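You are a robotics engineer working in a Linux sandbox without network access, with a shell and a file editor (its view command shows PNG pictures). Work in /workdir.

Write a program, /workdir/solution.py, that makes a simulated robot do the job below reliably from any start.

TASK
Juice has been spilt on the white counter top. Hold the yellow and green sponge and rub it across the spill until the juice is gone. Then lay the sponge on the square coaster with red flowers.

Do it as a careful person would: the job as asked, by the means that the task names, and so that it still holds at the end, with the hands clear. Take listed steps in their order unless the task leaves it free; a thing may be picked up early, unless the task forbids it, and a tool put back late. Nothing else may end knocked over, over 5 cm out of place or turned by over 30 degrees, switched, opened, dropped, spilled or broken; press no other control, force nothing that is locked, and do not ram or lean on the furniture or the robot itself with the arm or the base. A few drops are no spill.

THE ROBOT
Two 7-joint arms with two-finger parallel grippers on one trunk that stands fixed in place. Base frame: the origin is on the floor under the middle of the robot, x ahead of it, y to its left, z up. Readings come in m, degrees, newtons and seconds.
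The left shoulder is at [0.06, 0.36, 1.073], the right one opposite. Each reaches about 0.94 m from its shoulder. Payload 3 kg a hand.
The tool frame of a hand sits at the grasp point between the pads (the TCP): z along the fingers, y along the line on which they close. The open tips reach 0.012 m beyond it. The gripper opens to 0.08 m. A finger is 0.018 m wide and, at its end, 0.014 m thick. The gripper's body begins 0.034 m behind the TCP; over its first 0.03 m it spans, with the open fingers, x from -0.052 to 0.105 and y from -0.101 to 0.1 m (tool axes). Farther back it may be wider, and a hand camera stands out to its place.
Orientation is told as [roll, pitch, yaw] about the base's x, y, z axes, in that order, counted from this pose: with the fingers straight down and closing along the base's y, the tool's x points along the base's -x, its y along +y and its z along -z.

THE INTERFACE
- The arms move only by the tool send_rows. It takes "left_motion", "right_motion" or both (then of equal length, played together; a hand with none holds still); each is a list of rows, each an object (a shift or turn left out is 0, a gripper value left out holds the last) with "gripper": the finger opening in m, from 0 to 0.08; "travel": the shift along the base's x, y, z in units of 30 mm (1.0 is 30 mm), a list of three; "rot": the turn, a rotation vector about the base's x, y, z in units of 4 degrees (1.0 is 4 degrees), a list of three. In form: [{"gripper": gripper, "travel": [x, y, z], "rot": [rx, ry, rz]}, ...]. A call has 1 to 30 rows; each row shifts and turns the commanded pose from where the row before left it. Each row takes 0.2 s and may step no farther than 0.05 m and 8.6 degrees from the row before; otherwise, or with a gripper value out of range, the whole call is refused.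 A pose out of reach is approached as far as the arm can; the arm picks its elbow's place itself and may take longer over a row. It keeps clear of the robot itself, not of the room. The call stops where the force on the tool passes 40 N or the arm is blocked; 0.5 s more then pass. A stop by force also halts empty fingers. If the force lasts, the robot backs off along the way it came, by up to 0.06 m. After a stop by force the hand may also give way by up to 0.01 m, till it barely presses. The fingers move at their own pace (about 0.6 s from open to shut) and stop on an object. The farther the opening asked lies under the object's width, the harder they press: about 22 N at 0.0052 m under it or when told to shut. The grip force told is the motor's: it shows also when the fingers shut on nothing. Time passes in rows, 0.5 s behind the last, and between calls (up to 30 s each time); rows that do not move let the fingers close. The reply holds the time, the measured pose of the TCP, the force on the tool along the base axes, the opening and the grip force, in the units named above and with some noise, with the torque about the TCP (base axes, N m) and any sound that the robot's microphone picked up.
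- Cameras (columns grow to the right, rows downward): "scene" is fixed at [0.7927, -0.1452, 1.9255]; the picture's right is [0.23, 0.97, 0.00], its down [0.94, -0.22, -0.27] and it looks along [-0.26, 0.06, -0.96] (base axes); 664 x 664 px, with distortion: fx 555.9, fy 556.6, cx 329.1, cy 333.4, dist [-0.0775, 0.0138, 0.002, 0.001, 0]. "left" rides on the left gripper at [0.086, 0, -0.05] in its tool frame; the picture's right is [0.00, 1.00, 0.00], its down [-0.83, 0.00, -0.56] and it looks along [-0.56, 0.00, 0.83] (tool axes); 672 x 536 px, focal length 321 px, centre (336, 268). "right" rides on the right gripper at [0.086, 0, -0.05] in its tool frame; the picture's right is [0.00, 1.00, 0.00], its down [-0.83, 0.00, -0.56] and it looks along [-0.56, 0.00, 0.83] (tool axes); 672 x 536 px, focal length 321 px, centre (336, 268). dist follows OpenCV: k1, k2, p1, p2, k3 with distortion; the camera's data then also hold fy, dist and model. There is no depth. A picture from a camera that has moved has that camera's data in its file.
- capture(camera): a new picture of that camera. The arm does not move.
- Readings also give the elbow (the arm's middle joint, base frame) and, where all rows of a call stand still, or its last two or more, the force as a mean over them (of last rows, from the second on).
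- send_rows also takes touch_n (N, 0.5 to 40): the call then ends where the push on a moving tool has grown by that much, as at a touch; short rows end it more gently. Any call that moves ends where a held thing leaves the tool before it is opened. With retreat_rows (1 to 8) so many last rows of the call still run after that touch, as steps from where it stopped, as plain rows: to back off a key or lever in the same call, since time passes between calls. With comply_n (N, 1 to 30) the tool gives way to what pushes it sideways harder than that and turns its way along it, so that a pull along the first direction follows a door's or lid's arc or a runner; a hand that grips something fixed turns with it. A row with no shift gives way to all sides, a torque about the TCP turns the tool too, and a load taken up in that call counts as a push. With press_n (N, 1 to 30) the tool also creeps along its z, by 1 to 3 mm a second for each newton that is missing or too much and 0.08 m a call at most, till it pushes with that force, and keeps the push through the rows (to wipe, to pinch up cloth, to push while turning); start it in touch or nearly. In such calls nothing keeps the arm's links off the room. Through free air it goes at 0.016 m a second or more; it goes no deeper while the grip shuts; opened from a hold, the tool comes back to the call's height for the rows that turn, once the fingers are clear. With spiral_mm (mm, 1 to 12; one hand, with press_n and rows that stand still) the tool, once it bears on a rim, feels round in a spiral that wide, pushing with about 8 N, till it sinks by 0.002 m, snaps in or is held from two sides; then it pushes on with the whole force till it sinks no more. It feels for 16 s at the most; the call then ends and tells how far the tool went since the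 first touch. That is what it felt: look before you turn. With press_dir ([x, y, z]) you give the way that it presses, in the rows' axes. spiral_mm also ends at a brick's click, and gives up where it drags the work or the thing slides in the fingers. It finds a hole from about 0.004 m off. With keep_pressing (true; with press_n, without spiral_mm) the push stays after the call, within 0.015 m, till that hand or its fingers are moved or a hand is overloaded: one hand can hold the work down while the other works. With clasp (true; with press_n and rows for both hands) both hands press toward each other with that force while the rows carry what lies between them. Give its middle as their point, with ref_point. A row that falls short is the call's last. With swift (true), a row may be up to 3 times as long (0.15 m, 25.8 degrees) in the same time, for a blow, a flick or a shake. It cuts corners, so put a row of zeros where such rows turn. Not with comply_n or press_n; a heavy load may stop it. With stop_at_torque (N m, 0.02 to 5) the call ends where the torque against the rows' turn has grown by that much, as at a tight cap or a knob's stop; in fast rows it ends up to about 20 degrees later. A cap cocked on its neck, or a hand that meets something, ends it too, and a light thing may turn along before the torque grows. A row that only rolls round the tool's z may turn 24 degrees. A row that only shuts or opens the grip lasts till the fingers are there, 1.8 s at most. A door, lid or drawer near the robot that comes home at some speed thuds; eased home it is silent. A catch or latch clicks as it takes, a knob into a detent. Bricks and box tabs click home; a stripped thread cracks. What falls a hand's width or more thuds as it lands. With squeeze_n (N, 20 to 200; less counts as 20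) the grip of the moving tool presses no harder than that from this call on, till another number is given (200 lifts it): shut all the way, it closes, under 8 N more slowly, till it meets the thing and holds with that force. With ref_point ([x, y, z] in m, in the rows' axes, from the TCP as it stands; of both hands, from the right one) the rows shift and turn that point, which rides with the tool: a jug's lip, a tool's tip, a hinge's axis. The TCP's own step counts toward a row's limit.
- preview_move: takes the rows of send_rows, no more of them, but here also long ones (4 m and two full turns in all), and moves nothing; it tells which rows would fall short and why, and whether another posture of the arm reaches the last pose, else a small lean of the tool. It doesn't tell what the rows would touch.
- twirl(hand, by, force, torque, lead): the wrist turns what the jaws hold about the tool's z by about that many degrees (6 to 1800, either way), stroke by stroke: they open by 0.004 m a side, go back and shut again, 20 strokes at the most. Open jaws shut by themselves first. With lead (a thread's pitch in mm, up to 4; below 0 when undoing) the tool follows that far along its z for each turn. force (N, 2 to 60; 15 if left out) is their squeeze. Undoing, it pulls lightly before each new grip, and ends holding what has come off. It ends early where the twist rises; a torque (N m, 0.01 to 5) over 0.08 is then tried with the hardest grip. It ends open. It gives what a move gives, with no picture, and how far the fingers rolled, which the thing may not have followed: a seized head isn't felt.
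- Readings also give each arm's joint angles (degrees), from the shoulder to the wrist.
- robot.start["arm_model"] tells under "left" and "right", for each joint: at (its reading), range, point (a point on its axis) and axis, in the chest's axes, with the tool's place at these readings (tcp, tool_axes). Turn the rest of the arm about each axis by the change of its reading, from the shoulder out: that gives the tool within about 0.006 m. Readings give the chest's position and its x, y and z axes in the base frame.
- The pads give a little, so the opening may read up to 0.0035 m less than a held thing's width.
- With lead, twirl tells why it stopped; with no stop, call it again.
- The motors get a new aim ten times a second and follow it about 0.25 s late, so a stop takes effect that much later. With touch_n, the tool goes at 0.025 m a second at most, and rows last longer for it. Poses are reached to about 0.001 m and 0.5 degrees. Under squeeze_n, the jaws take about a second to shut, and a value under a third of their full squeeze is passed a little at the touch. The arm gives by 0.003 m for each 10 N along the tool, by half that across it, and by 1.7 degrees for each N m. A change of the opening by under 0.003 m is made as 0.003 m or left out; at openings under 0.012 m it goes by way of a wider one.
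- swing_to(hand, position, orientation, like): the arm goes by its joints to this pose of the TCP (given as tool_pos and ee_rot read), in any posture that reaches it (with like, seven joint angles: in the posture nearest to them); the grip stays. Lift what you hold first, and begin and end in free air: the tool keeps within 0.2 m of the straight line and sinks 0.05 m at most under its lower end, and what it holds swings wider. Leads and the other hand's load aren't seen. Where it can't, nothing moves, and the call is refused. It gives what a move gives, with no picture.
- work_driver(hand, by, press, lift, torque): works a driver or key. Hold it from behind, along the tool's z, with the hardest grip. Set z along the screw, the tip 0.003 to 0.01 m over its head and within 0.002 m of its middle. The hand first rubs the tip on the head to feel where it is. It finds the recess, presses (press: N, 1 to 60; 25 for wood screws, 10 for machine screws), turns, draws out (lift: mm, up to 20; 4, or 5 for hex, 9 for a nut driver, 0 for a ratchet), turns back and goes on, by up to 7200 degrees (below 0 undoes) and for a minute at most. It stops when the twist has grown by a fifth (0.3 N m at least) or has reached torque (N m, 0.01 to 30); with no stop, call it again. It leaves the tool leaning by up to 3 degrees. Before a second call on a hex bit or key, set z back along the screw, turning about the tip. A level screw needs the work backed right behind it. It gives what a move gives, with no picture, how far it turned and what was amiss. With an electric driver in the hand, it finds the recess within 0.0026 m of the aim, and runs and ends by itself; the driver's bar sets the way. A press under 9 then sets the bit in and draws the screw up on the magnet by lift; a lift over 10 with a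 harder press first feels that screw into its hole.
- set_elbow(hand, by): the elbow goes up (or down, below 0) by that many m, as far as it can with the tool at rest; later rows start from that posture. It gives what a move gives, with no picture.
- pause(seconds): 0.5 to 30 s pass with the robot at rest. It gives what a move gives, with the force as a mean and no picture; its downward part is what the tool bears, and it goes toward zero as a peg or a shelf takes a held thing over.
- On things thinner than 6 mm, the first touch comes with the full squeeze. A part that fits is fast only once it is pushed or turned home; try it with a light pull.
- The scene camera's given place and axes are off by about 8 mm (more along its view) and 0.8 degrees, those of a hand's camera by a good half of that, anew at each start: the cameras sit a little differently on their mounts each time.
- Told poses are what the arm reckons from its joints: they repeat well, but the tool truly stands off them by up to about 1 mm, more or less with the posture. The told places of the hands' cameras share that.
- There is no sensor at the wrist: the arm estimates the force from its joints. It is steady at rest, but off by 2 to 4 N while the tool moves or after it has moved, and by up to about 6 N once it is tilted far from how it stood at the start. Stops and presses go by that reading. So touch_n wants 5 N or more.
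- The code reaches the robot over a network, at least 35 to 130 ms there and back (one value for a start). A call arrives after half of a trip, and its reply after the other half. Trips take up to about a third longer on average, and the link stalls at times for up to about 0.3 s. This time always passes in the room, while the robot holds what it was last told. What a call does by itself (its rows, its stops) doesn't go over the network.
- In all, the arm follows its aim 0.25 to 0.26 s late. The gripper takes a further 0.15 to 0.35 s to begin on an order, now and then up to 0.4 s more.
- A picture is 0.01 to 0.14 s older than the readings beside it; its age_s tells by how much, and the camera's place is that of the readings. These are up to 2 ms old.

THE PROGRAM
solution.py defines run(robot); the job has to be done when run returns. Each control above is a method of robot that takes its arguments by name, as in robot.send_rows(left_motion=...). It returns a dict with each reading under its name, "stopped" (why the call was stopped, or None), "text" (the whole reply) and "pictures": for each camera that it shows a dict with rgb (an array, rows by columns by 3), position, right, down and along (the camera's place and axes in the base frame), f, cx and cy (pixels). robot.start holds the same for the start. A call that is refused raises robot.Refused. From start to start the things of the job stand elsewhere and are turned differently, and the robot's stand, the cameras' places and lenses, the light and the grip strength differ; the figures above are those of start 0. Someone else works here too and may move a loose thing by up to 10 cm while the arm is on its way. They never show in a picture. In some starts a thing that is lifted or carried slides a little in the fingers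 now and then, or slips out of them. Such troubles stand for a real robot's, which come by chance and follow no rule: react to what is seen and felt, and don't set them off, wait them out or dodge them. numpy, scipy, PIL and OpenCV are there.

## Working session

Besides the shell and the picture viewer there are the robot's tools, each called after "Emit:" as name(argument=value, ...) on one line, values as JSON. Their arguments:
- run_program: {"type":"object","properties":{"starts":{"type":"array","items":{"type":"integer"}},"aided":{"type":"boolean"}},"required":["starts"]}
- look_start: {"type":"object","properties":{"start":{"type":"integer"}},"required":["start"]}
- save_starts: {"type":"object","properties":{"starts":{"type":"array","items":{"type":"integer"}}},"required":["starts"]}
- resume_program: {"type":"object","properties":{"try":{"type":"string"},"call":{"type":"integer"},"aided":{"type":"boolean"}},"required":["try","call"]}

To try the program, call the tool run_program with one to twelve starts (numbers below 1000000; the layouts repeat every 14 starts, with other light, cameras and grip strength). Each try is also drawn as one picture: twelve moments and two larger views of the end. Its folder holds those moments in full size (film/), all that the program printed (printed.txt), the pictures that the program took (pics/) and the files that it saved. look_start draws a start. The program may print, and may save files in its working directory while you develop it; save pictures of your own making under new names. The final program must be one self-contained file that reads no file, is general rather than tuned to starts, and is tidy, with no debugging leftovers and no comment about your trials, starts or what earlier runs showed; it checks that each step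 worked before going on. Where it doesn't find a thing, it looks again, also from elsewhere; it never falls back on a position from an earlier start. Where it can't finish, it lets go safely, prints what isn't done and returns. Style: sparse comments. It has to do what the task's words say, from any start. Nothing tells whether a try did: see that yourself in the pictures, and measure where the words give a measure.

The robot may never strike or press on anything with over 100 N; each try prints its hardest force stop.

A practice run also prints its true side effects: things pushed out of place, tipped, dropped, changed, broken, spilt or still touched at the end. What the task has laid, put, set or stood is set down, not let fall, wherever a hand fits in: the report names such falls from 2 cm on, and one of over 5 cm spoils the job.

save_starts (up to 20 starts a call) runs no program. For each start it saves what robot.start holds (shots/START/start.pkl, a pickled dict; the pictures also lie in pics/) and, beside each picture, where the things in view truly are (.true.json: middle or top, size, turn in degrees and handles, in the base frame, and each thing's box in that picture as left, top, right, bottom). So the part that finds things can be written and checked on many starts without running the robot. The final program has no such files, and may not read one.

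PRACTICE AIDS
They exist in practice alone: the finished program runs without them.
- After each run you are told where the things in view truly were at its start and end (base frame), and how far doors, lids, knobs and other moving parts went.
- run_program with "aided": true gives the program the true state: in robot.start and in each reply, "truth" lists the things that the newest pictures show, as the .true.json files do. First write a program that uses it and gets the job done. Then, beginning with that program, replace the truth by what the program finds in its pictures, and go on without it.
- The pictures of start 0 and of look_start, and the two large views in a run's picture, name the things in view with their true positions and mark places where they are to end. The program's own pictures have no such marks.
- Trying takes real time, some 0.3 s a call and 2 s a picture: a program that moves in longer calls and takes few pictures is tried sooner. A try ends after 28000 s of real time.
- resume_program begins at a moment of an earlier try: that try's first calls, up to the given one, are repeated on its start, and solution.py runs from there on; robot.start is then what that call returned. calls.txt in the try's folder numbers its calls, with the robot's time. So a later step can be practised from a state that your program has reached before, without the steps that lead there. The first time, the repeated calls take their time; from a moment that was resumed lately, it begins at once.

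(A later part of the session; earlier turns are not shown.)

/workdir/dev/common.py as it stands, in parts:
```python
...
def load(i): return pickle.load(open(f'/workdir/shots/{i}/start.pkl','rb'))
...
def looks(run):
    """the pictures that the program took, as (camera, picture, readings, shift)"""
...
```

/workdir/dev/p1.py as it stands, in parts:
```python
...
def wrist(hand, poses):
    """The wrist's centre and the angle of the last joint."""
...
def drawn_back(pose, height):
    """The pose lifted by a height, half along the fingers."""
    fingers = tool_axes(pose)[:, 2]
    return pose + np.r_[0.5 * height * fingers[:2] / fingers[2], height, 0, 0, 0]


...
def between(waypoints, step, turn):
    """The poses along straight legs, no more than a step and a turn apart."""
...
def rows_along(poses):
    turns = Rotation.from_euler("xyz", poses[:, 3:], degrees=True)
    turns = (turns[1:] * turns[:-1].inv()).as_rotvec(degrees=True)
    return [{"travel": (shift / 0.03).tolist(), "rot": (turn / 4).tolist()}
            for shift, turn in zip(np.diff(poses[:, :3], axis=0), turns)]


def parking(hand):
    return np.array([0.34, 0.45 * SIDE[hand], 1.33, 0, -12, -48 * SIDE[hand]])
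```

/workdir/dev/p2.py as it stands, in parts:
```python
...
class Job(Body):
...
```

View /tmp/m.png

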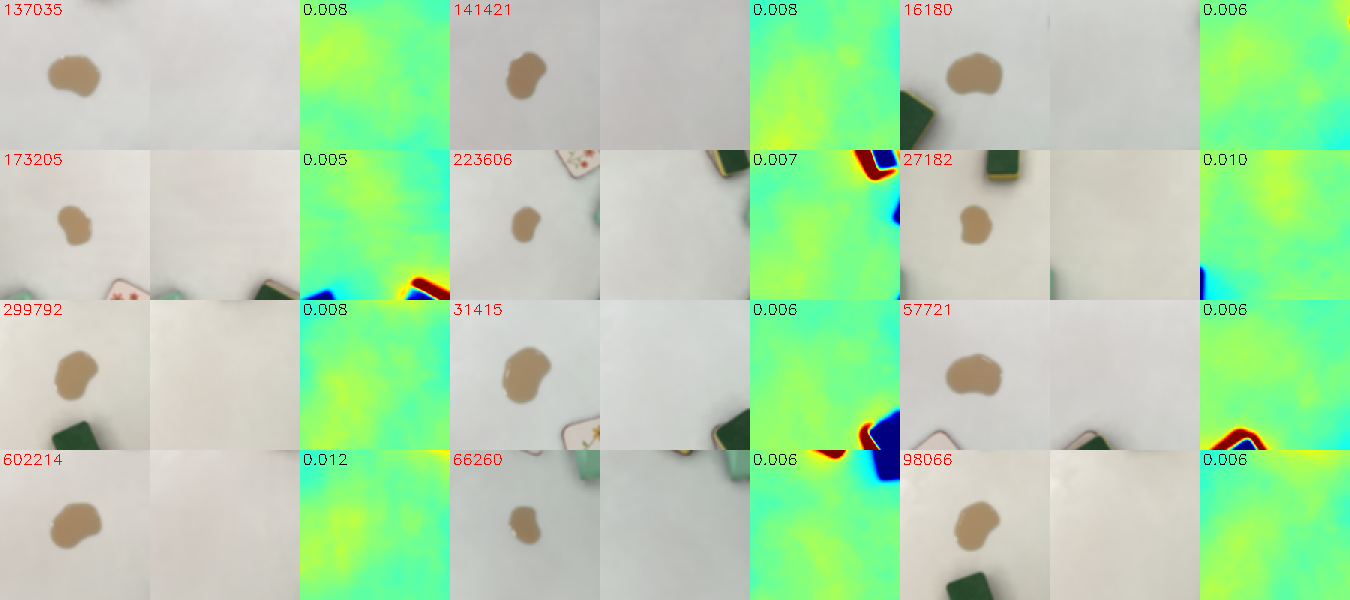

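Emit:
run_program(starts=[14,8,9,20,25,28,29,32,34,36,37,41])

```text
start 14: the program ran to its end; ended at 82 s after 68 calls; force stops 0; side effects: none; picture: runs/020_start14/film.png
truly, at the start (base frame, m): sponge middle [0.839, -0.343, 0.926]; floral coaster middle [0.46, 0.136, 0.912], turned 33.0 degrees; tape end middle [0.624, 0.383, 1.016], its own corners [[0.662, 0.371, 1.032], [0.601, 0.416, 1.003], [0.586, 0.396, 1.003], [0.647, 0.351, 1.032]], 100% lying open; tape hub middle [0.674, 0.347, 0.989], turned 54.0 degrees; tape roll middle [0.674, 0.347, 0.988], turned 54.0 degrees; tape dispenser middle [0.668, 0.351, 0.961], turned -36.0 degrees; gumball middle [0.702, 0.446, 1.022], turned -45.0 degrees; gumball middle [0.716, 0.44, 1.021], turned -45.0 degrees; gumball middle [0.732, 0.435, 1.028], turned -45.0 degrees; gumball middle [0.693, 0.457, 1.021], turned -45.0 degrees; gumball machine lid middle [0.724, 0.475, 1.107], turned -123.0 degrees; gumball middle [0.73, 0.45, 1.031], turned -45.0 degrees; gumball middle [0.708, 0.456, 1.011], turned -45.0 degrees; gumball middle [0.734, 0.445, 1.017], turned -45.0 degrees; gumball middle [0.721, 0.45, 1.011], turned -45.0 degrees; gumball middle [0.746, 0.442, 1.027], turned -45.0 degrees
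truly, at the end (base frame, m): sponge middle [0.458, 0.139, 0.931]; floral coaster middle [0.459, 0.136, 0.912], turned 33.0 degrees; tape end middle [0.624, 0.383, 1.016], its own corners [[0.662, 0.371, 1.032], [0.601, 0.416, 1.003], [0.586, 0.396, 1.003], [0.647, 0.351, 1.032]], 100% lying open; gumball machine lid middle [0.724, 0.475, 1.107], turned -123.0 degrees
truly, parts that move: top left unit drawer slides from 0 (shut) to 475 (open) mm: 0 at the start, 0 to 0 on the way, 0 at the end; second left unit drawer slides from 0 (shut) to 475 (open) mm: 0 at the start, 0 to 0 on the way, 0 at the end; tear bar turns from 0 (shut) to 35 (open) degrees: -0.4 at the start, -0.4 to -0.4 on the way, -0.4 at the end
Done.

start 8: the program ran to its end; ended at 77 s after 66 calls; force stops 0; side effects: none; picture: runs/020_start8/film.png
truly, at the start (base frame, m): sponge middle [0.767, -0.085, 0.926]; floral coaster middle [0.326, 0.094, 0.912], turned 168.0 degrees; tape end middle [0.589, 0.348, 1.016], its own corners [[0.626, 0.336, 1.032], [0.565, 0.381, 1.003], [0.551, 0.361, 1.003], [0.612, 0.316, 1.032]], 100% lying open; tape hub middle [0.638, 0.311, 0.989], turned 54.0 degrees; tape roll middle [0.638, 0.311, 0.988], turned 54.0 degrees; tape dispenser middle [0.633, 0.315, 0.961], turned -36.0 degrees; gumball machine lid middle [0.688, 0.44, 1.107], turned -123.0 degrees; gumball middle [0.667, 0.411, 1.022], turned -45.0 degrees; gumball middle [0.697, 0.399, 1.028], turned -45.0 degrees; gumball middle [0.681, 0.404, 1.021], turned -45.0 degrees; gumball middle [0.657, 0.422, 1.021], turned -45.0 degrees; gumball middle [0.695, 0.415, 1.031], turned -45.0 degrees; gumball middle [0.71, 0.407, 1.027], turned -45.0 degrees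; gumball middle [0.699, 0.409, 1.017], turned -45.0 degrees; gumball middle [0.672, 0.42, 1.011], turned -45.0 degrees; first stirring spring middle [0.687, 0.426, 1.024], turned to -0.0 degrees (shut 0.0, open 100.0)
truly, at the end (base frame, m): sponge middle [0.327, 0.094, 0.931]; floral coaster middle [0.326, 0.094, 0.912], turned 168.0 degrees; gumball machine lid middle [0.688, 0.44, 1.107], turned -123.0 degrees; tape end middle [0.589, 0.348, 1.016], its own corners [[0.626, 0.336, 1.032], [0.565, 0.381, 1.003], [0.551, 0.361, 1.003], [0.612, 0.316, 1.032]], 100% lying open; gumball middle [0.652, 0.455, 1.026], turned -45.0 degrees; gumball middle [0.66, 0.467, 1.025], turned -45.0 degrees; gumball middle [0.656, 0.442, 1.02], turned -45.0 degrees; gumball middle [0.657, 0.422, 1.021], turned -45.0 degrees; gumball middle [0.671, 0.463, 1.035], turned -45.0 degrees; gumball middle [0.667, 0.443, 1.029], turned -45.0 degrees; gumball middle [0.674, 0.478, 1.03], turned -45.0 degrees
truly, parts that move: first stirring spring turns from 0 (shut) to 100 (open) degrees: -0 at the start, -0 to -0 on the way, -0 at the end; tear bar turns from 0 (shut) to 35 (open) degrees: -0.5 at the start, -0.5 to -0.5 on the way, -0.5 at the end; top left unit drawer slides from 0 (shut) to 475 (open) mm: 0 at the start, 0 to 0 on the way, 0 at the end; second left unit drawer slides from 0 (shut) to 475 (open) mm: 0 at the start, 0 to 0 on the way, 0 at the end
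Done.

start 9: the program ran to its end; ended at 74 s after 69 calls; force stops 0; side effects: none; picture: runs/020_start9/film.png
truly, at the start (base frame, m): sponge middle [0.589, 0.022, 0.926]; floral coaster middle [0.452, 0.241, 0.912], turned 34.0 degrees; tape end middle [0.624, 0.383, 1.016], its own corners [[0.662, 0.371, 1.032], [0.601, 0.416, 1.003], [0.586, 0.396, 1.003], [0.647, 0.351, 1.032]], 100% lying open; tape hub middle [0.674, 0.346, 0.989], turned 54.0 degrees; tape roll middle [0.674, 0.346, 0.988], turned 54.0 degrees; tape dispenser middle [0.668, 0.35, 0.961], turned -36.0 degrees; gumball middle [0.693, 0.457, 1.021], turned -45.0 degrees; gumball middle [0.702, 0.446, 1.022], turned -45.0 degrees; gumball middle [0.692, 0.478, 1.02], turned -45.0 degrees; gumball middle [0.687, 0.49, 1.026], turned -45.0 degrees; gumball machine lid middle [0.724, 0.475, 1.107], turned -123.0 degrees; gumball middle [0.716, 0.439, 1.021], turned -45.0 degrees; gumball middle [0.698, 0.467, 1.011], turned -45.0 degrees; gumball middle [0.703, 0.478, 1.029], turned -45.0 degrees; gumball middle [0.708, 0.455, 1.011], turned -45.0 degrees; gumball middle [0.732, 0.434, 1.028], turned -45.0 degrees
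truly, at the end (base frame, m): sponge middle [0.451, 0.243, 0.931]; floral coaster middle [0.452, 0.241, 0.912], turned 34.0 degrees; tape end middle [0.624, 0.383, 1.016], its own corners [[0.662, 0.371, 1.032], [0.601, 0.416, 1.003], [0.586, 0.396, 1.003], [0.647, 0.351, 1.032]], 100% lying open; gumball machine lid middle [0.724, 0.475, 1.107], turned -123.0 degrees
truly, parts that move: tear bar turns from 0 (shut) to 35 (open) degrees: -0.4 at the start, -0.4 to -0.4 on the way, -0.4 at the end; gumball machine crank turns from 0 (shut) to 360 (open) degrees: -0 at the start, -0 to -0 on the way, -0 at the end
Done.

start 20: the program ran to its end; ended at 83 s after 66 calls; force stops 0; side effects: none; picture: runs/020_start20/film.png
truly, at the start (base frame, m): sponge middle [0.953, -0.254, 0.926]; floral coaster middle [0.533, 0.152, 0.912], turned -166.0 degrees; tape end middle [0.66, 0.348, 1.016], its own corners [[0.697, 0.336, 1.032], [0.636, 0.381, 1.003], [0.621, 0.361, 1.003], [0.682, 0.316, 1.032]], 100% lying open; tape hub middle [0.709, 0.311, 0.989], turned 54.0 degrees; tape roll middle [0.709, 0.311, 0.988], turned 54.0 degrees; tape dispenser middle [0.704, 0.315, 0.961], turned -36.0 degrees; gumball middle [0.738, 0.411, 1.022], turned -45.0 degrees; gumball middle [0.728, 0.422, 1.021], turned -45.0 degrees; gumball middle [0.751, 0.404, 1.021], turned -45.0 degrees; gumball middle [0.767, 0.399, 1.028], turned -45.0 degrees; gumball middle [0.743, 0.42, 1.011], turned -45.0 degrees; gumball middle [0.734, 0.432, 1.011], turned -45.0 degrees; gumball middle [0.727, 0.442, 1.02], turned -45.0 degrees; gumball machine lid middle [0.759, 0.44, 1.107], turned -123.0 degrees; gumball middle [0.766, 0.415, 1.031], turned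 -45.0 degrees; gumball middle [0.738, 0.443, 1.029], turned -45.0 degrees
truly, at the end (base frame, m): sponge middle [0.535, 0.151, 0.931]; floral coaster middle [0.533, 0.152, 0.912], turned -166.0 degrees
truly, parts that move: top left unit drawer slides from 0 (shut) to 475 (open) mm: 0 at the start, 0 to 0 on the way, 0 at the end; tear bar turns from 0 (shut) to 35 (open) degrees: -0.5 at the start, -0.5 to -0.5 on the way, -0.5 at the end; second left unit drawer slides from 0 (shut) to 475 (open) mm: 0 at the start, 0 to 0 on the way, 0 at the end; gumball machine crank turns from 0 (shut) to 360 (open) degrees: -0 at the start, -0 to -0 on the way, -0 at the end
Done.

start 25: the program ran to its end; ended at 78 s after 66 calls; force stops 0; side effects: none; picture: runs/020_start25/film.png
truly, at the start (base frame, m): sponge middle [0.902, -0.303, 0.926]; floral coaster middle [0.503, 0.071, 0.912], turned -85.0 degrees; tape end middle [0.589, 0.277, 1.016], its own corners [[0.627, 0.265, 1.032], [0.566, 0.31, 1.003], [0.551, 0.29, 1.003], [0.612, 0.245, 1.032]], 100% lying open; tape hub middle [0.639, 0.24, 0.989], turned 54.0 degrees; tape roll middle [0.639, 0.24, 0.988], turned 54.0 degrees; gumball machine lid middle [0.688, 0.369, 1.107], turned -123.0 degrees; gumball middle [0.697, 0.328, 1.028], turned -45.0 degrees; gumball middle [0.667, 0.34, 1.022], turned -45.0 degrees; gumball middle [0.681, 0.333, 1.021], turned -45.0 degrees; tape dispenser middle [0.633, 0.244, 0.961], turned -36.0 degrees; gumball middle [0.657, 0.351, 1.021], turned -45.0 degrees; gumball middle [0.695, 0.344, 1.031], turned -45.0 degrees; gumball middle [0.71, 0.336, 1.027], turned -45.0 degrees; gumball middle [0.699, 0.338, 1.017], turned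 -45.0 degrees; gumball middle [0.672, 0.349, 1.011], turned -45.0 degrees; first stirring spring middle [0.688, 0.355, 1.024], turned to -0.0 degrees (shut 0.0, open 100.0)
truly, at the end (base frame, m): sponge middle [0.504, 0.069, 0.931]; floral coaster middle [0.503, 0.071, 0.912], turned -85.0 degrees; gumball machine lid middle [0.688, 0.369, 1.107], turned -123.0 degrees; tape end middle [0.589, 0.277, 1.016], its own corners [[0.627, 0.265, 1.032], [0.566, 0.31, 1.003], [0.551, 0.29, 1.003], [0.612, 0.245, 1.032]], 100% lying open; gumball middle [0.652, 0.384, 1.026], turned -45.0 degrees; gumball middle [0.661, 0.396, 1.025], turned -45.0 degrees; gumball middle [0.671, 0.392, 1.035], turned -45.0 degrees; gumball middle [0.656, 0.371, 1.02], turned -45.0 degrees
truly, parts that move: first stirring spring turns from 0 (shut) to 100 (open) degrees: -0 at the start, -0 to -0 on the way, -0 at the end; top left unit drawer slides from 0 (shut) to 475 (open) mm: 0 at the start, 0 to 0 on the way, 0 at the end; tear bar turns from 0 (shut) to 35 (open) degrees: -0.4 at the start, -0.4 to -0.4 on the way, -0.4 at the end; second left unit drawer slides from 0 (shut) to 475 (open) mm: 0 at the start, 0 to 0 on the way, 0 at the end
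Done.

start 28: the program ran to its end; ended at 80 s after 66 calls; force stops 0; side effects: none; picture: runs/020_start28/film.png
truly, at the start (base frame, m): sponge middle [0.839, -0.344, 0.926]; floral coaster middle [0.46, 0.136, 0.912], turned 33.0 degrees; tape end middle [0.624, 0.383, 1.016], its own corners [[0.662, 0.371, 1.032], [0.601, 0.416, 1.003], [0.586, 0.396, 1.003], [0.647, 0.351, 1.032]], 100% lying open; tape hub middle [0.674, 0.346, 0.989], turned 54.0 degrees; tape roll middle [0.674, 0.346, 0.988], turned 54.0 degrees; tape dispenser middle [0.668, 0.35, 0.961], turned -36.0 degrees; gumball middle [0.702, 0.446, 1.022], turned -45.0 degrees; gumball middle [0.716, 0.439, 1.021], turned -45.0 degrees; gumball middle [0.732, 0.434, 1.028], turned -45.0 degrees; gumball machine lid middle [0.724, 0.475, 1.107], turned -123.0 degrees; gumball middle [0.693, 0.457, 1.021], turned -45.0 degrees; gumball middle [0.73, 0.45, 1.031], turned -45.0 degrees; gumball middle [0.708, 0.455, 1.011], turned -45.0 degrees; gumball middle [0.734, 0.444, 1.017], turned -45.0 degrees; gumball middle [0.746, 0.442, 1.027], turned -45.0 degrees; gumball middle [0.698, 0.467, 1.011], turned -45.0 degrees
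truly, at the end (base frame, m): sponge middle [0.458, 0.138, 0.931]; floral coaster middle [0.46, 0.136, 0.912], turned 33.0 degrees; tape end middle [0.624, 0.383, 1.016], its own corners [[0.662, 0.371, 1.032], [0.601, 0.416, 1.003], [0.586, 0.396, 1.003], [0.647, 0.351, 1.032]], 100% lying open; gumball machine lid middle [0.724, 0.475, 1.107], turned -123.0 degrees
truly, parts that move: top left unit drawer slides from 0 (shut) to 475 (open) mm: 0 at the start, 0 to 0 on the way, 0 at the end; second left unit drawer slides from 0 (shut) to 475 (open) mm: 0 at the start, 0 to 0 on the way, 0 at the end; tear bar turns from 0 (shut) to 35 (open) degrees: -0.4 at the start, -0.4 to -0.4 on the way, -0.4 at the end; first stirring spring turns from 0 (shut) to 100 (open) degrees: -0 at the start, -0 to -0 on the way, -0 at the end
Done.

start 29: the program ran to its end; ended at 83 s after 69 calls; force stops 0; side effects: none; picture: runs/020_start29/film.png
truly, at the start (base frame, m): sponge middle [0.89, -0.304, 0.926]; floral coaster middle [0.501, 0.086, 0.912], turned -69.0 degrees; tape hub middle [0.674, 0.276, 0.989], turned 54.0 degrees; tape roll middle [0.674, 0.276, 0.988], turned 54.0 degrees; tape end middle [0.624, 0.312, 1.016], its own corners [[0.662, 0.3, 1.032], [0.601, 0.345, 1.003], [0.586, 0.325, 1.003], [0.647, 0.28, 1.032]], 100% lying open; tape dispenser middle [0.668, 0.28, 0.961], turned -36.0 degrees; gumball middle [0.732, 0.364, 1.028], turned -45.0 degrees; gumball middle [0.716, 0.369, 1.021], turned -45.0 degrees; gumball middle [0.702, 0.375, 1.022], turned -45.0 degrees; gumball machine lid middle [0.724, 0.404, 1.107], turned -123.0 degrees; gumball middle [0.73, 0.379, 1.031], turned -45.0 degrees; gumball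 middle [0.746, 0.371, 1.027], turned -45.0 degrees; gumball middle [0.693, 0.386, 1.021], turned -45.0 degrees; gumball middle [0.734, 0.374, 1.017], turned -45.0 degrees; gumball middle [0.721, 0.379, 1.011], turned -45.0 degrees; gumball middle [0.708, 0.385, 1.011], turned -45.0 degrees
truly, at the end (base frame, m): sponge middle [0.501, 0.09, 0.931]; floral coaster middle [0.501, 0.086, 0.912], turned -69.0 degrees; gumball machine lid middle [0.724, 0.404, 1.107], turned -123.0 degrees; tape end middle [0.624, 0.312, 1.016], its own corners [[0.662, 0.3, 1.032], [0.601, 0.345, 1.003], [0.586, 0.325, 1.003], [0.647, 0.28, 1.032]], 100% lying open
truly, parts that move: top left unit drawer slides from 0 (shut) to 475 (open) mm: 0 at the start, 0 to 0 on the way, 0 at the end; tear bar turns from 0 (shut) to 35 (open) degrees: -0.5 at the start, -0.5 to -0.5 on the way, -0.5 at the end; second left unit drawer slides from 0 (shut) to 475 (open) mm: 0 at the start, 0 to 0 on the way, 0 at the end
Done.

start 32: the program ran to its end; ended at 73 s after 76 calls; force stops 0; side effects: none; picture: runs/020_start32/film.png
truly, at the start (base frame, m): sponge middle [0.942, -0.206, 0.926]; floral coaster middle [0.537, 0.06, 0.912], turned -130.0 degrees; tape end middle [0.66, 0.348, 1.016], its own corners [[0.697, 0.336, 1.032], [0.636, 0.381, 1.003], [0.621, 0.361, 1.003], [0.682, 0.316, 1.032]], 100% lying open; tape hub middle [0.709, 0.311, 0.989], turned 54.0 degrees; tape roll middle [0.709, 0.311, 0.988], turned 54.0 degrees; tape dispenser middle [0.704, 0.315, 0.961], turned -36.0 degrees; gumball machine lid middle [0.759, 0.44, 1.107], turned -123.0 degrees; gumball middle [0.738, 0.411, 1.022], turned -45.0 degrees; gumball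 middle [0.751, 0.404, 1.021], turned -45.0 degrees; gumball middle [0.728, 0.422, 1.021], turned -45.0 degrees; gumball middle [0.767, 0.399, 1.028], turned -45.0 degrees; gumball middle [0.766, 0.415, 1.031], turned -45.0 degrees; gumball middle [0.743, 0.42, 1.011], turned -45.0 degrees; gumball middle [0.769, 0.409, 1.017], turned -45.0 degrees; gumball middle [0.734, 0.432, 1.011], turned -45.0 degrees; gumball middle [0.727, 0.442, 1.02], turned -45.0 degrees
truly, at the end (base frame, m): sponge middle [0.536, 0.063, 0.931]; floral coaster middle [0.537, 0.06, 0.912], turned -130.0 degrees; tape end middle [0.66, 0.348, 1.016], its own corners [[0.697, 0.336, 1.032], [0.636, 0.381, 1.003], [0.621, 0.361, 1.003], [0.682, 0.316, 1.032]], 100% lying open; tape hub middle [0.709, 0.311, 0.989], turned 54.0 degrees; tape roll middle [0.709, 0.311, 0.988], turned 54.0 degrees
truly, parts that move: top left unit drawer slides from 0 (shut) to 475 (open) mm: 0 at the start, 0 to 0 on the way, 0 at the end; tear bar turns from 0 (shut) to 35 (open) degrees: -0.5 at the start, -0.5 to -0.5 on the way, -0.5 at the end
Broke off: Setback('the right hand did not get to its place')
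Done.

start 34: the program ran to its end; ended at 80 s after 69 calls; force stops 0; side effects: none; picture: runs/020_start34/film.png
truly, at the start (base frame, m): sponge middle [0.953, -0.254, 0.926]; floral coaster middle [0.533, 0.152, 0.912], turned -166.0 degrees; tape end middle [0.66, 0.348, 1.016], its own corners [[0.697, 0.336, 1.032], [0.636, 0.381, 1.003], [0.621, 0.361, 1.003], [0.682, 0.316, 1.032]], 100% lying open; tape hub middle [0.709, 0.311, 0.989], turned 54.0 degrees; tape roll middle [0.709, 0.311, 0.988], turned 54.0 degrees; tape dispenser middle [0.704, 0.315, 0.961], turned -36.0 degrees; gumball middle [0.738, 0.411, 1.022], turned -45.0 degrees; gumball middle [0.751, 0.404, 1.021], turned -45.0 degrees; gumball middle [0.767, 0.399, 1.028], turned -45.0 degrees; gumball middle [0.728, 0.422, 1.021], turned -45.0 degrees; gumball machine lid middle [0.759, 0.44, 1.107], turned -123.0 degrees; gumball middle [0.766, 0.415, 1.031], turned -45.0 degrees; gumball middle [0.743, 0.42, 1.011], turned -45.0 degrees; gumball middle [0.757, 0.414, 1.011], turned -45.0 degrees; gumball middle [0.769, 0.409, 1.017], turned -45.0 degrees; gumball middle [0.781, 0.407, 1.027], turned -45.0 degrees
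truly, at the end (base frame, m): sponge middle [0.534, 0.15, 0.931]; floral coaster middle [0.533, 0.152, 0.912], turned -166.0 degrees
truly, parts that move: top left unit drawer slides from 0 (shut) to 475 (open) mm: 0 at the start, 0 to 0 on the way, 0 at the end; tear bar turns from 0 (shut) to 35 (open) degrees: -0.4 at the start, -0.4 to -0.4 on the way, -0.4 at the end; second left unit drawer slides from 0 (shut) to 475 (open) mm: 0 at the start, 0 to 0 on the way, 0 at the end
Done.

start 36: the program ran to its end; ended at 80 s after 68 calls; force stops 0; side effects: none; picture: runs/020_start36/film.png
truly, at the start (base frame, m): sponge middle [0.767, -0.086, 0.926]; floral coaster middle [0.326, 0.094, 0.912], turned 168.0 degrees; tape end middle [0.589, 0.348, 1.016], its own corners [[0.627, 0.335, 1.032], [0.566, 0.38, 1.003], [0.551, 0.36, 1.003], [0.612, 0.315, 1.032]], 100% lying open; tape hub middle [0.639, 0.311, 0.989], turned 54.0 degrees; tape roll middle [0.639, 0.311, 0.988], turned 54.0 degrees; gumball machine lid middle [0.688, 0.439, 1.107], turned -123.0 degrees; gumball middle [0.697, 0.399, 1.028], turned -45.0 degrees; gumball middle [0.667, 0.41, 1.022], turned -45.0 degrees; gumball middle [0.681, 0.404, 1.021], turned -45.0 degrees; tape dispenser middle [0.633, 0.315, 0.961], turned -36.0 degrees; gumball middle [0.657, 0.422, 1.021], turned -45.0 degrees; gumball middle [0.695, 0.414, 1.031], turned -45.0 degrees; gumball middle [0.71, 0.407, 1.027], turned -45.0 degrees; gumball middle [0.699, 0.409, 1.017], turned -45.0 degrees; gumball middle [0.672, 0.42, 1.011], turned -45.0 degrees; gumball middle [0.686, 0.414, 1.011], turned -45.0 degrees
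truly, at the end (base frame, m): sponge middle [0.328, 0.094, 0.931]; floral coaster middle [0.326, 0.094, 0.912], turned 168.0 degrees; gumball machine lid middle [0.688, 0.439, 1.107], turned -123.0 degrees; tape end middle [0.589, 0.348, 1.016], its own corners [[0.627, 0.335, 1.032], [0.566, 0.38, 1.003], [0.551, 0.36, 1.003], [0.612, 0.315, 1.032]], 100% lying open; gumball middle [0.652, 0.455, 1.026], turned -45.0 degrees; gumball middle [0.661, 0.467, 1.025], turned -45.0 degrees; gumball middle [0.656, 0.442, 1.02], turned -45.0 degrees; gumball middle [0.657, 0.422, 1.021], turned -45.0 degrees; gumball middle [0.671, 0.463, 1.035], turned -45.0 degrees; gumball middle [0.668, 0.443, 1.029], turned -45.0 degrees; gumball middle [0.674, 0.477, 1.03], turned -45.0 degrees
truly, parts that move: tear bar turns from 0 (shut) to 35 (open) degrees: -0.5 at the start, -0.5 to -0.5 on the way, -0.5 at the end; top left unit drawer slides from 0 (shut) to 475 (open) mm: 0 at the start, 0 to 0 on the way, 0 at the end
Done.

start 37: the program ran to its end; ended at 80 s after 66 calls; force stops 0; side effects: none; picture: runs/020_start37/film.png
truly, at the start (base frame, m): sponge middle [0.589, 0.022, 0.926]; floral coaster middle [0.452, 0.241, 0.912], turned 34.0 degrees; tape end middle [0.624, 0.383, 1.016], its own corners [[0.662, 0.371, 1.032], [0.601, 0.416, 1.003], [0.586, 0.396, 1.003], [0.647, 0.351, 1.032]], 100% lying open; tape hub middle [0.674, 0.347, 0.989], turned 54.0 degrees; tape roll middle [0.674, 0.347, 0.988], turned 54.0 degrees; gumball machine lid middle [0.724, 0.475, 1.107], turned -123.0 degrees; gumball middle [0.693, 0.457, 1.021], turned -45.0 degrees; gumball middle [0.702, 0.446, 1.022], turned -45.0 degrees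; gumball middle [0.691, 0.478, 1.02], turned -45.0 degrees; gumball middle [0.703, 0.479, 1.029], turned -45.0 degrees; tape dispenser middle [0.668, 0.351, 0.961], turned -36.0 degrees; gumball middle [0.716, 0.44, 1.021], turned -45.0 degrees; gumball middle [0.698, 0.467, 1.011], turned -45.0 degrees; gumball middle [0.732, 0.435, 1.028], turned -45.0 degrees; gumball middle [0.71, 0.475, 1.016], turned -45.0 degrees; gumball middle [0.73, 0.45, 1.031], turned -45.0 degrees
truly, at the end (base frame, m): sponge middle [0.447, 0.241, 0.931]; floral coaster middle [0.452, 0.241, 0.912], turned 34.0 degrees; tape end middle [0.624, 0.383, 1.016], its own corners [[0.662, 0.371, 1.032], [0.601, 0.416, 1.003], [0.586, 0.396, 1.003], [0.647, 0.351, 1.032]], 100% lying open; gumball machine lid middle [0.724, 0.475, 1.107], turned -123.0 degrees
truly, parts that move: tear bar turns from 0 (shut) to 35 (open) degrees: -0.4 at the start, -0.4 to -0.4 on the way, -0.4 at the end; gumball machine crank turns from 0 (shut) to 360 (open) degrees: -0 at the start, -0 to -0 on the way, -0 at the end
Done.

start 41: the program ran to its end; ended at 111 s after 91 calls; force stops 0; side effects: none; picture: runs/020_start41/film.png
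truly, at the start (base frame, m): sponge middle [0.88, -0.241, 0.926]; floral coaster middle [0.879, 0.08, 0.912], turned 11.0 degrees; tape end middle [0.66, 0.277, 1.016], its own corners [[0.697, 0.265, 1.032], [0.636, 0.31, 1.003], [0.621, 0.29, 1.003], [0.682, 0.245, 1.032]], 100% lying open; tape hub middle [0.709, 0.241, 0.989], turned 54.0 degrees; tape roll middle [0.709, 0.241, 0.988], turned 54.0 degrees; gumball machine lid middle [0.759, 0.369, 1.107], turned -123.0 degrees; gumball middle [0.738, 0.34, 1.022], turned -45.0 degrees; gumball middle [0.728, 0.351, 1.021], turned -45.0 degrees; tape dispenser middle [0.704, 0.245, 0.961], turned -36.0 degrees; gumball middle [0.751, 0.334, 1.021], turned -45.0 degrees; gumball middle [0.767, 0.329, 1.028], turned -45.0 degrees; gumball middle [0.766, 0.344, 1.031], turned -45.0 degrees; gumball middle [0.727, 0.372, 1.02], turned -45.0 degrees; gumball middle [0.738, 0.372, 1.029], turned -45.0 degrees; gumball middle [0.722, 0.384, 1.026], turned -45.0 degrees; gumball middle [0.734, 0.361, 1.011], turned -45.0 degrees
truly, at the end (base frame, m): sponge middle [0.876, 0.079, 0.931]; floral coaster middle [0.879, 0.08, 0.912], turned 11.0 degrees
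truly, parts that move: top left unit drawer slides from 0 (shut) to 475 (open) mm: 0 at the start, 0 to 0 on the way, 0 at the end; tear bar turns from 0 (shut) to 35 (open) degrees: -0.4 at the start, -0.4 to -0.4 on the way, -0.4 at the end
Done.
```

```bash
cd /workdir; md5sum solution.py; cat runs/020_start32/printed.txt; tail -25 runs/020_start32/calls.txt; ls runs/020_start32/pics | tail -12; ls runs/020_start32/film
```

```text
5585e40d2a5e43f63010dcfc716eaa3b  solution.py
Broke off: Setback('the right hand did not get to its place')
Done.
52 64.2 s send_rows
53 66.0 s send_rows
54 67.7 s send_rows
55 67.7 s preview_move
56 67.8 s preview_move
57 67.9 s preview_move
58 68.0 s preview_move
59 68.0 s preview_move
60 68.1 s preview_move
61 68.2 s preview_move
62 68.3 s preview_move
63 68.4 s preview_move
64 68.4 s capture
65 69.3 s preview_move
66 69.4 s preview_move
67 69.4 s preview_move
68 69.5 s preview_move
69 69.6 s preview_move
70 69.7 s preview_move
71 69.8 s preview_move
72 69.8 s preview_move
73 69.9 s preview_move
74 70.0 s capture
75 72.6 s send_rows
76 73.4 s send_rows
053_right.json
053_right.png
054_scene.json
054_scene.png
055_right.json
055_right.png
056_left.json
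056_left.png
072_scene.json
072_scene.png
082_scene.json
082_scene.png
00_0s.png
01_6s.png
02_10s.png
03_16s.png
04_26s.png
05_31s.png
06_47s.png
07_54s.png
08_58s.png
09_64s.png
10_70s.png
11_73s.png
```

View /workdir/runs/020_start32/film.png

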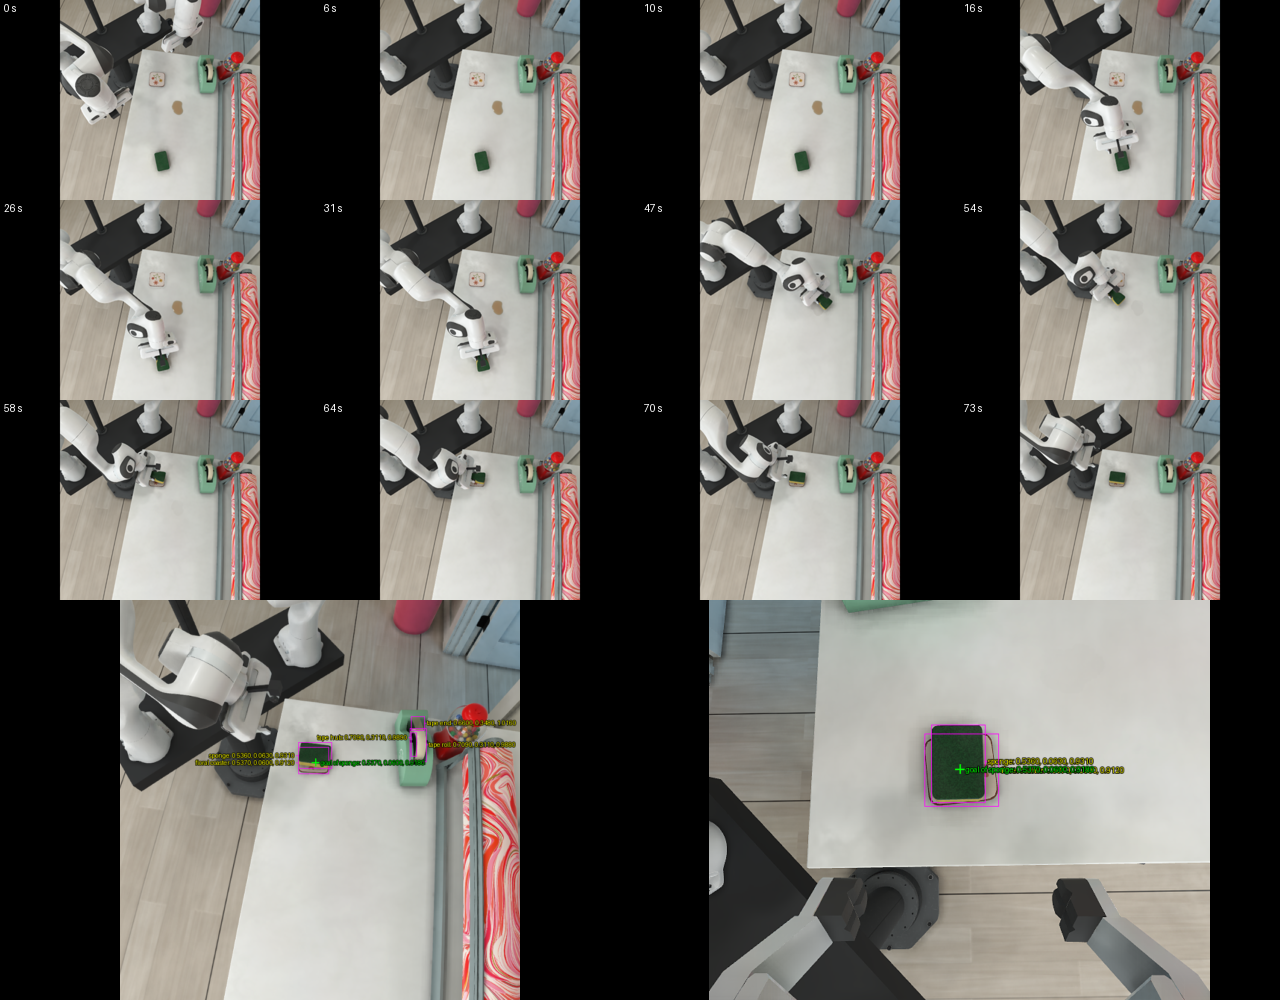

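```bash
cd /workdir; cp solution.py dev/final_v1.py; cp dev/p1.py dev/p1_v3.py; cp dev/p2.py dev/p2_v3.py
cat dev/final_v1.py > solution.py; cat >> solution.py <<'EOF'


def run(robot):
    s = robot.start
    print(s["text"][:900])
    print([(j["at"], j["range"]) for j in s.get("arm_model", {}).get("right", {}).get("joints", [])] if isinstance(s.get("arm_model", {}).get("right"), dict) else s.keys())
    job = Job(robot)
    hand = "right"
    if job.aim[hand][5] < -150: job.aim[hand][5] += 360
    print("aim", job.aim[hand].round(3), "wrist", wrist(hand, job.aim[hand]))
    rise = np.clip(parking(hand)[2] - 0.16 - job.aim[hand][2], 0.01, 0.15)
    way = [drawn_back(job.aim[hand], rise), parking(hand)]
    print(robot.preview_move(right_motion=rows_along(between([job.aim[hand], *way], 0.25, 45)))["text"])
    poses = between([job.aim[hand], *way], 0.045, 8)
    r = robot.send_rows(right_motion=rows_along(poses[:31]))
    print(len(poses), r["stopped"]); print(r["text"][:1200])
EOF
python3 - <<'EOF'
import pickle
s=pickle.load(open('/workdir/shots/32/start.pkl','rb'))
m=s['arm_model']['right']
print(m if not isinstance(m,dict) else {k:(v if k!='joints' else [(j['at'],j['range']) for j in v]) for k,v in m.items()})
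EOF
```

```text
{'at': [6.52, 3.88, 4.54, 99.94, -0.31, 76.2, 11.09], 'range': [[-164.0, 164.0], [-99.0, 99.0], [-164.0, 164.0], [6.0, 174.0], [-164.0, 164.0], [-33.0, 179.0], [-209.0, 119.0]], 'point': [[0.06, -0.36, 0.0], [0.06, -0.36, 0.0], [0.0813, -0.3576, 0.3153], [0.162, -0.3418, 0.3097], [0.5473, -0.2665, 0.2982], [0.5473, -0.2665, 0.2982], [0.6337, -0.2495, 0.1912]], 'axis': [[0.0, 0.0, 1.0], [-0.1136, 0.9935, 0.0], [0.0673, 0.0077, 0.9977], [-0.1917, 0.9814, 0.0054], [0.9529, 0.1874, -0.2386], [-0.193, 0.9812, 0.0], [-0.0001, 0.0, -1.0]], 'slides': [False, False, False, False, False, False, False], 'tcp': [0.6337, -0.2495, 0.0912], 'tool_axes': [[-1.0, -0.0006, 0.0001], [-0.0006, 1.0, 0.0], [-0.0001, 0.0, -1.0]]}
```

Emit:
resume_program(try="020_start32", call=54)

```text
start 32: the program ran to its end; ended at 70 s after 2 calls; force stops 0; side effects: none; picture: runs/021_start32/film.png
truly, at the start (base frame, m): sponge middle [0.942, -0.206, 0.926]; floral coaster middle [0.537, 0.06, 0.912], turned -130.0 degrees; tape end middle [0.66, 0.348, 1.016], its own corners [[0.697, 0.336, 1.032], [0.636, 0.381, 1.003], [0.621, 0.361, 1.003], [0.682, 0.316, 1.032]], 100% lying open; tape hub middle [0.709, 0.311, 0.989], turned 54.0 degrees; tape roll middle [0.709, 0.311, 0.988], turned 54.0 degrees; tape dispenser middle [0.704, 0.315, 0.961], turned -36.0 degrees; gumball machine lid middle [0.759, 0.44, 1.107], turned -123.0 degrees; gumball middle [0.738, 0.411, 1.022], turned -45.0 degrees; gumball middle [0.751, 0.404, 1.021], turned -45.0 degrees; gumball middle [0.728, 0.422, 1.021], turned -45.0 degrees; gumball middle [0.767, 0.399, 1.028], turned -45.0 degrees; gumball middle [0.766, 0.415, 1.031], turned -45.0 degrees;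 gumball middle [0.743, 0.42, 1.011], turned -45.0 degrees; gumball middle [0.769, 0.409, 1.017], turned -45.0 degrees; gumball middle [0.734, 0.432, 1.011], turned -45.0 degrees; gumball middle [0.727, 0.442, 1.02], turned -45.0 degrees
truly, at the end (base frame, m): sponge middle [0.536, 0.063, 0.931]; floral coaster middle [0.537, 0.06, 0.912], turned -130.0 degrees; tape end middle [0.66, 0.348, 1.016], its own corners [[0.697, 0.336, 1.032], [0.636, 0.381, 1.003], [0.621, 0.361, 1.003], [0.682, 0.316, 1.032]], 100% lying open; tape hub middle [0.709, 0.311, 0.989], turned 54.0 degrees; tape roll middle [0.709, 0.311, 0.988], turned 54.0 degrees
truly, parts that move: top left unit drawer slides from 0 (shut) to 475 (open) mm: 0 at the start, 0 to 0 on the way, 0 at the end; tear bar turns from 0 (shut) to 35 (open) degrees: -0.5 at the start, -0.5 to -0.5 on the way, -0.5 at the end; second left unit drawer slides from 0 (shut) to 475 (open) mm: 0 at the start, 0 to 0 on the way, 0 at the end; left cupboard door turns from 0 (shut) to 108 (open) degrees: 0 at the start, 0 to 0 on the way, 0 at the end
time: 67.7
left_tool_pos: [0.3398, 0.4494, 1.33]
left_ee_rot: [0.1, -11.8, -48.0]
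left_ft_force: [1.1, 1.2, 1.5]
left_wrist_torque: [-0.05, 0.15, -0.12]
left_grip_width: 0.08
left_grip_force: 0.1
left_joint angles: [14.7, -50.1, -20.1, 121.1, -6.7, 99.0, -49.1]
left_elbow: [-0.1189, 0.4361, 1.3349]
right_tool_pos: [0.4924, 0.0179, 1.032]
right_ee_rot: [-0.2, 41.0, -135.1]
right_ft_force: [-1.4, -1.0, 0.5]
right_wrist_torque: [-0.3, 0.3, -0.14]
right_grip_width: 0.0797
right_grip_force: 0.0
right_joint angles: [73.4, 11.1, -44.4, 116.8, -130.3, -21.2, -54.2]
right_elbow: [0.1489, -0.2629, 1.3719]
right joints allow a turn about the tool's z of: [190.0, -180.0]
chest position: [0.0003, 0.0002, 1.0731]
chest axes: [[1.0, 0.0, -0.0002], [0.0, 1.0, 0.0], [0.0002, 0.0, 1.0]]
[]
aim [ 4.920e-01  1.800e-02  1.032e+00 -2.000e-01  4.100e+01 -1.351e+02] wrist (array([ 0.34393378, -0.1191905 ,  1.13077741]), np.float64(174.5133349692614))
right hand would fall short: row 1, 2, 3, 4, 5, 6 (row 1: joint 6 at its end (1 is at the shoulder); short by 0.031 m and 0.0 degrees; another posture of the arm reaches the last pose)
29 None
time: 70.2
left_tool_pos: [0.3396, 0.4495, 1.3301]
left_ee_rot: [0.1, -11.8, -47.9]
left_ft_force: [0.4, 1.9, 0.3]
left_wrist_torque: [-0.16, 0.09, 0.0]
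left_grip_width: 0.08
left_grip_force: 0.1
left_joint angles: [14.7, -50.2, -20.1, 121.1, -6.7, 99.0, -49.1]
left_elbow: [-0.1189, 0.4361, 1.3349]
right_tool_pos: [0.4579, -0.015, 1.1421]
right_ee_rot: [0.0, 40.9, -134.9]
right_ft_force: [-0.2, -0.7, -1.2]
right_wrist_torque: [-0.27, 0.19, -0.01]
right_grip_width: 0.0797
right_grip_force: 0.0
right_joint angles: [158.6, 5.4, -125.4, 111.2, -159.2, -32.8, -24.0]
right_elbow: [0.101, -0.304, 1.3921]
right hand out of reach, approached as far as the arm can: row 4 (row 4: joint 6 at its end (1 is at the shoulder); short by 0.031 m and 0.0 degrees)
right joints allow a turn about the tool's z of: [140.0, -180.0]
chest position: [0.0001, 0.0002, 1.0731]
chest axes: [[1.0, 0.0, 0.0], [0.0, 1.0, 0.0], [0.0, 0.0, 1.0]]
```

```bash
cd /workdir; cp dev/final_v1.py solution.py; cat dev/dbg.py; python3 - <<'EOF'
import glob,pickle,numpy as np
for f in sorted(glob.glob('/workdir/runs/*/looks.pkl')):
    rows=[]
    with open(f,'rb') as fh:
        while True:
            try: c,pos,r,sh=pickle.load(fh)
            except Exception: break
            for h in ('left','right'):
                if h+'_joint angles' in r: rows.append([*r[h+'_joint angles'],r[h+'_ee_rot'][1]])
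    if not rows: continue
    a=np.array(rows); run=f.split('/')[-2]; st=int(run.split('start')[1])
    if a[:,5].min()<25 or np.abs(a[:,4]).max()>70:
        i=np.argmin(a[:,5]); print(run,'lay',st%14,'minq6',a[i].round(0),'max|q5|',np.abs(a[:,4]).max())
print(len(glob.glob('/workdir/runs/*/looks.pkl')))
EOF
```

```text
def dbg(*words):
    np.set_printoptions(precision=4, suppress=True, legacy="1.25")
    with open("debug.txt", "a") as f:
        print(*words, file=f)


def dbg_log(r, h):
    dbg("   ", round(r["time"], 1), h, r[h + "_tool_pos"], r[h + "_ee_rot"], "F", r[h + "_ft_force"], "g",
        r[h + "_grip_width"], r[h + "_grip_force"], "q4", r[h + "_joint angles"][3], "q7", r[h + "_joint angles"][6], r["stopped"] or "")


def seat(view):
    found = blobs(view.sponge_or_like & ndimage.binary_propagation(view.sponge, mask=view.sponge_or_like), 2000)
    if not found:
        return None
    v, u = np.nonzero(found[0])
    return v.min(), v.max(), u.min(), u.max(), len(u)


def dbg_views(body, views):
    import pickle
    with open("looks.pkl", "ab") as f:
        for v in views:
            body.n_looks = getattr(body, "n_looks", 0) + 1
            shifts = body.shifts[v.camera]
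            pickle.dump((v.camera, np.array(v.shot[1]["position"]), {k: x for k, x in v.shot[2].items() if k not in ("pictures", "arm_model")},
                         np.median(shifts, 0) if shifts else None), f)
    dbg("  look", body.n_looks - len(views), [v.camera for v in views])


_plain_look = Body.look


def _logged_look(self, *cameras):
    views = _plain_look(self, *cameras)
    dbg_views(self, views)
    return views


Body.look = _logged_look
008_start0 lay 0 minq6 [ 88.  18. -37. 122.  14.  25.   3. -19.] max|q5| 40.7
008_start1 lay 1 minq6 [ 19.  14.  10. 125. -13.  23.  20. -19.] max|q5| 24.0
008_start13 lay 13 minq6 [ -17.   41.   27.   96.  -17.    8. -188.   41.] max|q5| 27.1
009_start111 lay 13 minq6 [ 35.  15.  -9. 122.   9.  24. -11. -19.] max|q5| 46.1
009_start112 lay 0 minq6 [ 68.  17. -24. 122.  11.  24.  -3. -19.] max|q5| 32.8
009_start118 lay 6 minq6 [ 60.  20. -34. 123. -62.   3. -97.  41.] max|q5| 62.1
009_start123 lay 11 minq6 [ 45.  -3.   3. 126.   0.  57.   3.   0.] max|q5| 83.3
009_start124 lay 12 minq6 [  52.   22.  -18.  117.  -61.    8. -100.   41.] max|q5| 74.4
010_start123 lay 11 minq6 [ 39.   5. -16. 136. -95.   8. -74.  41.] max|q5| 94.6
010_start2002 lay 0 minq6 [ 82.  18. -30. 122.  10.  24.   6. -19.] max|q5| 36.7
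010_start5555 lay 11 minq6 [ -5.   5.  29. 136. -96.  11. -75.  41.] max|q5| 96.0
010_start60606 lay 0 minq6 [ 83.  17. -32. 122.  11.  24.   4. -19.] max|q5| 38.5
011_start14 lay 0 minq6 [ 62.  20. -20. 121.  16.  22. -10. -19.] max|q5| 32.1
011_start19 lay 5 minq6 [  14.   39.    3.   81.    4.   24. -190.   36.] max|q5| 26.4
012_start18 lay 4 minq6 [  -2.   46.   15.   82.  -32.   13. -158.   41.] max|q5| 34.0
013_start35 lay 7 minq6 [-120.  -38.  126.   98.   21.   34. -155.   30.] max|q5| 77.5
014_start18 lay 4 minq6 [  -1.   47.   13.   82.  -32.   12. -157.   41.] max|q5| 34.0
014_start30 lay 2 minq6 [-136.  -30.  156.  101.   36.   12. -205.   41.] max|q5| 68.1
015_start18 lay 4 minq6 [ -6.  21.  40. 124. -96.   4. -98.  41.] max|q5| 96.5
016_start15 lay 1 minq6 [  31.   12.   -4.  132.  -25.    7. -149.   30.] max|q5| 40.3
016_start26 lay 12 minq6 [ 37.  15. -19. 125. -84.   2. -86.  41.] max|q5| 84.4
016_start27 lay 13 minq6 [ 41.  15. -15. 124.  12.  23. -14. -19.] max|q5| 32.5
45
```

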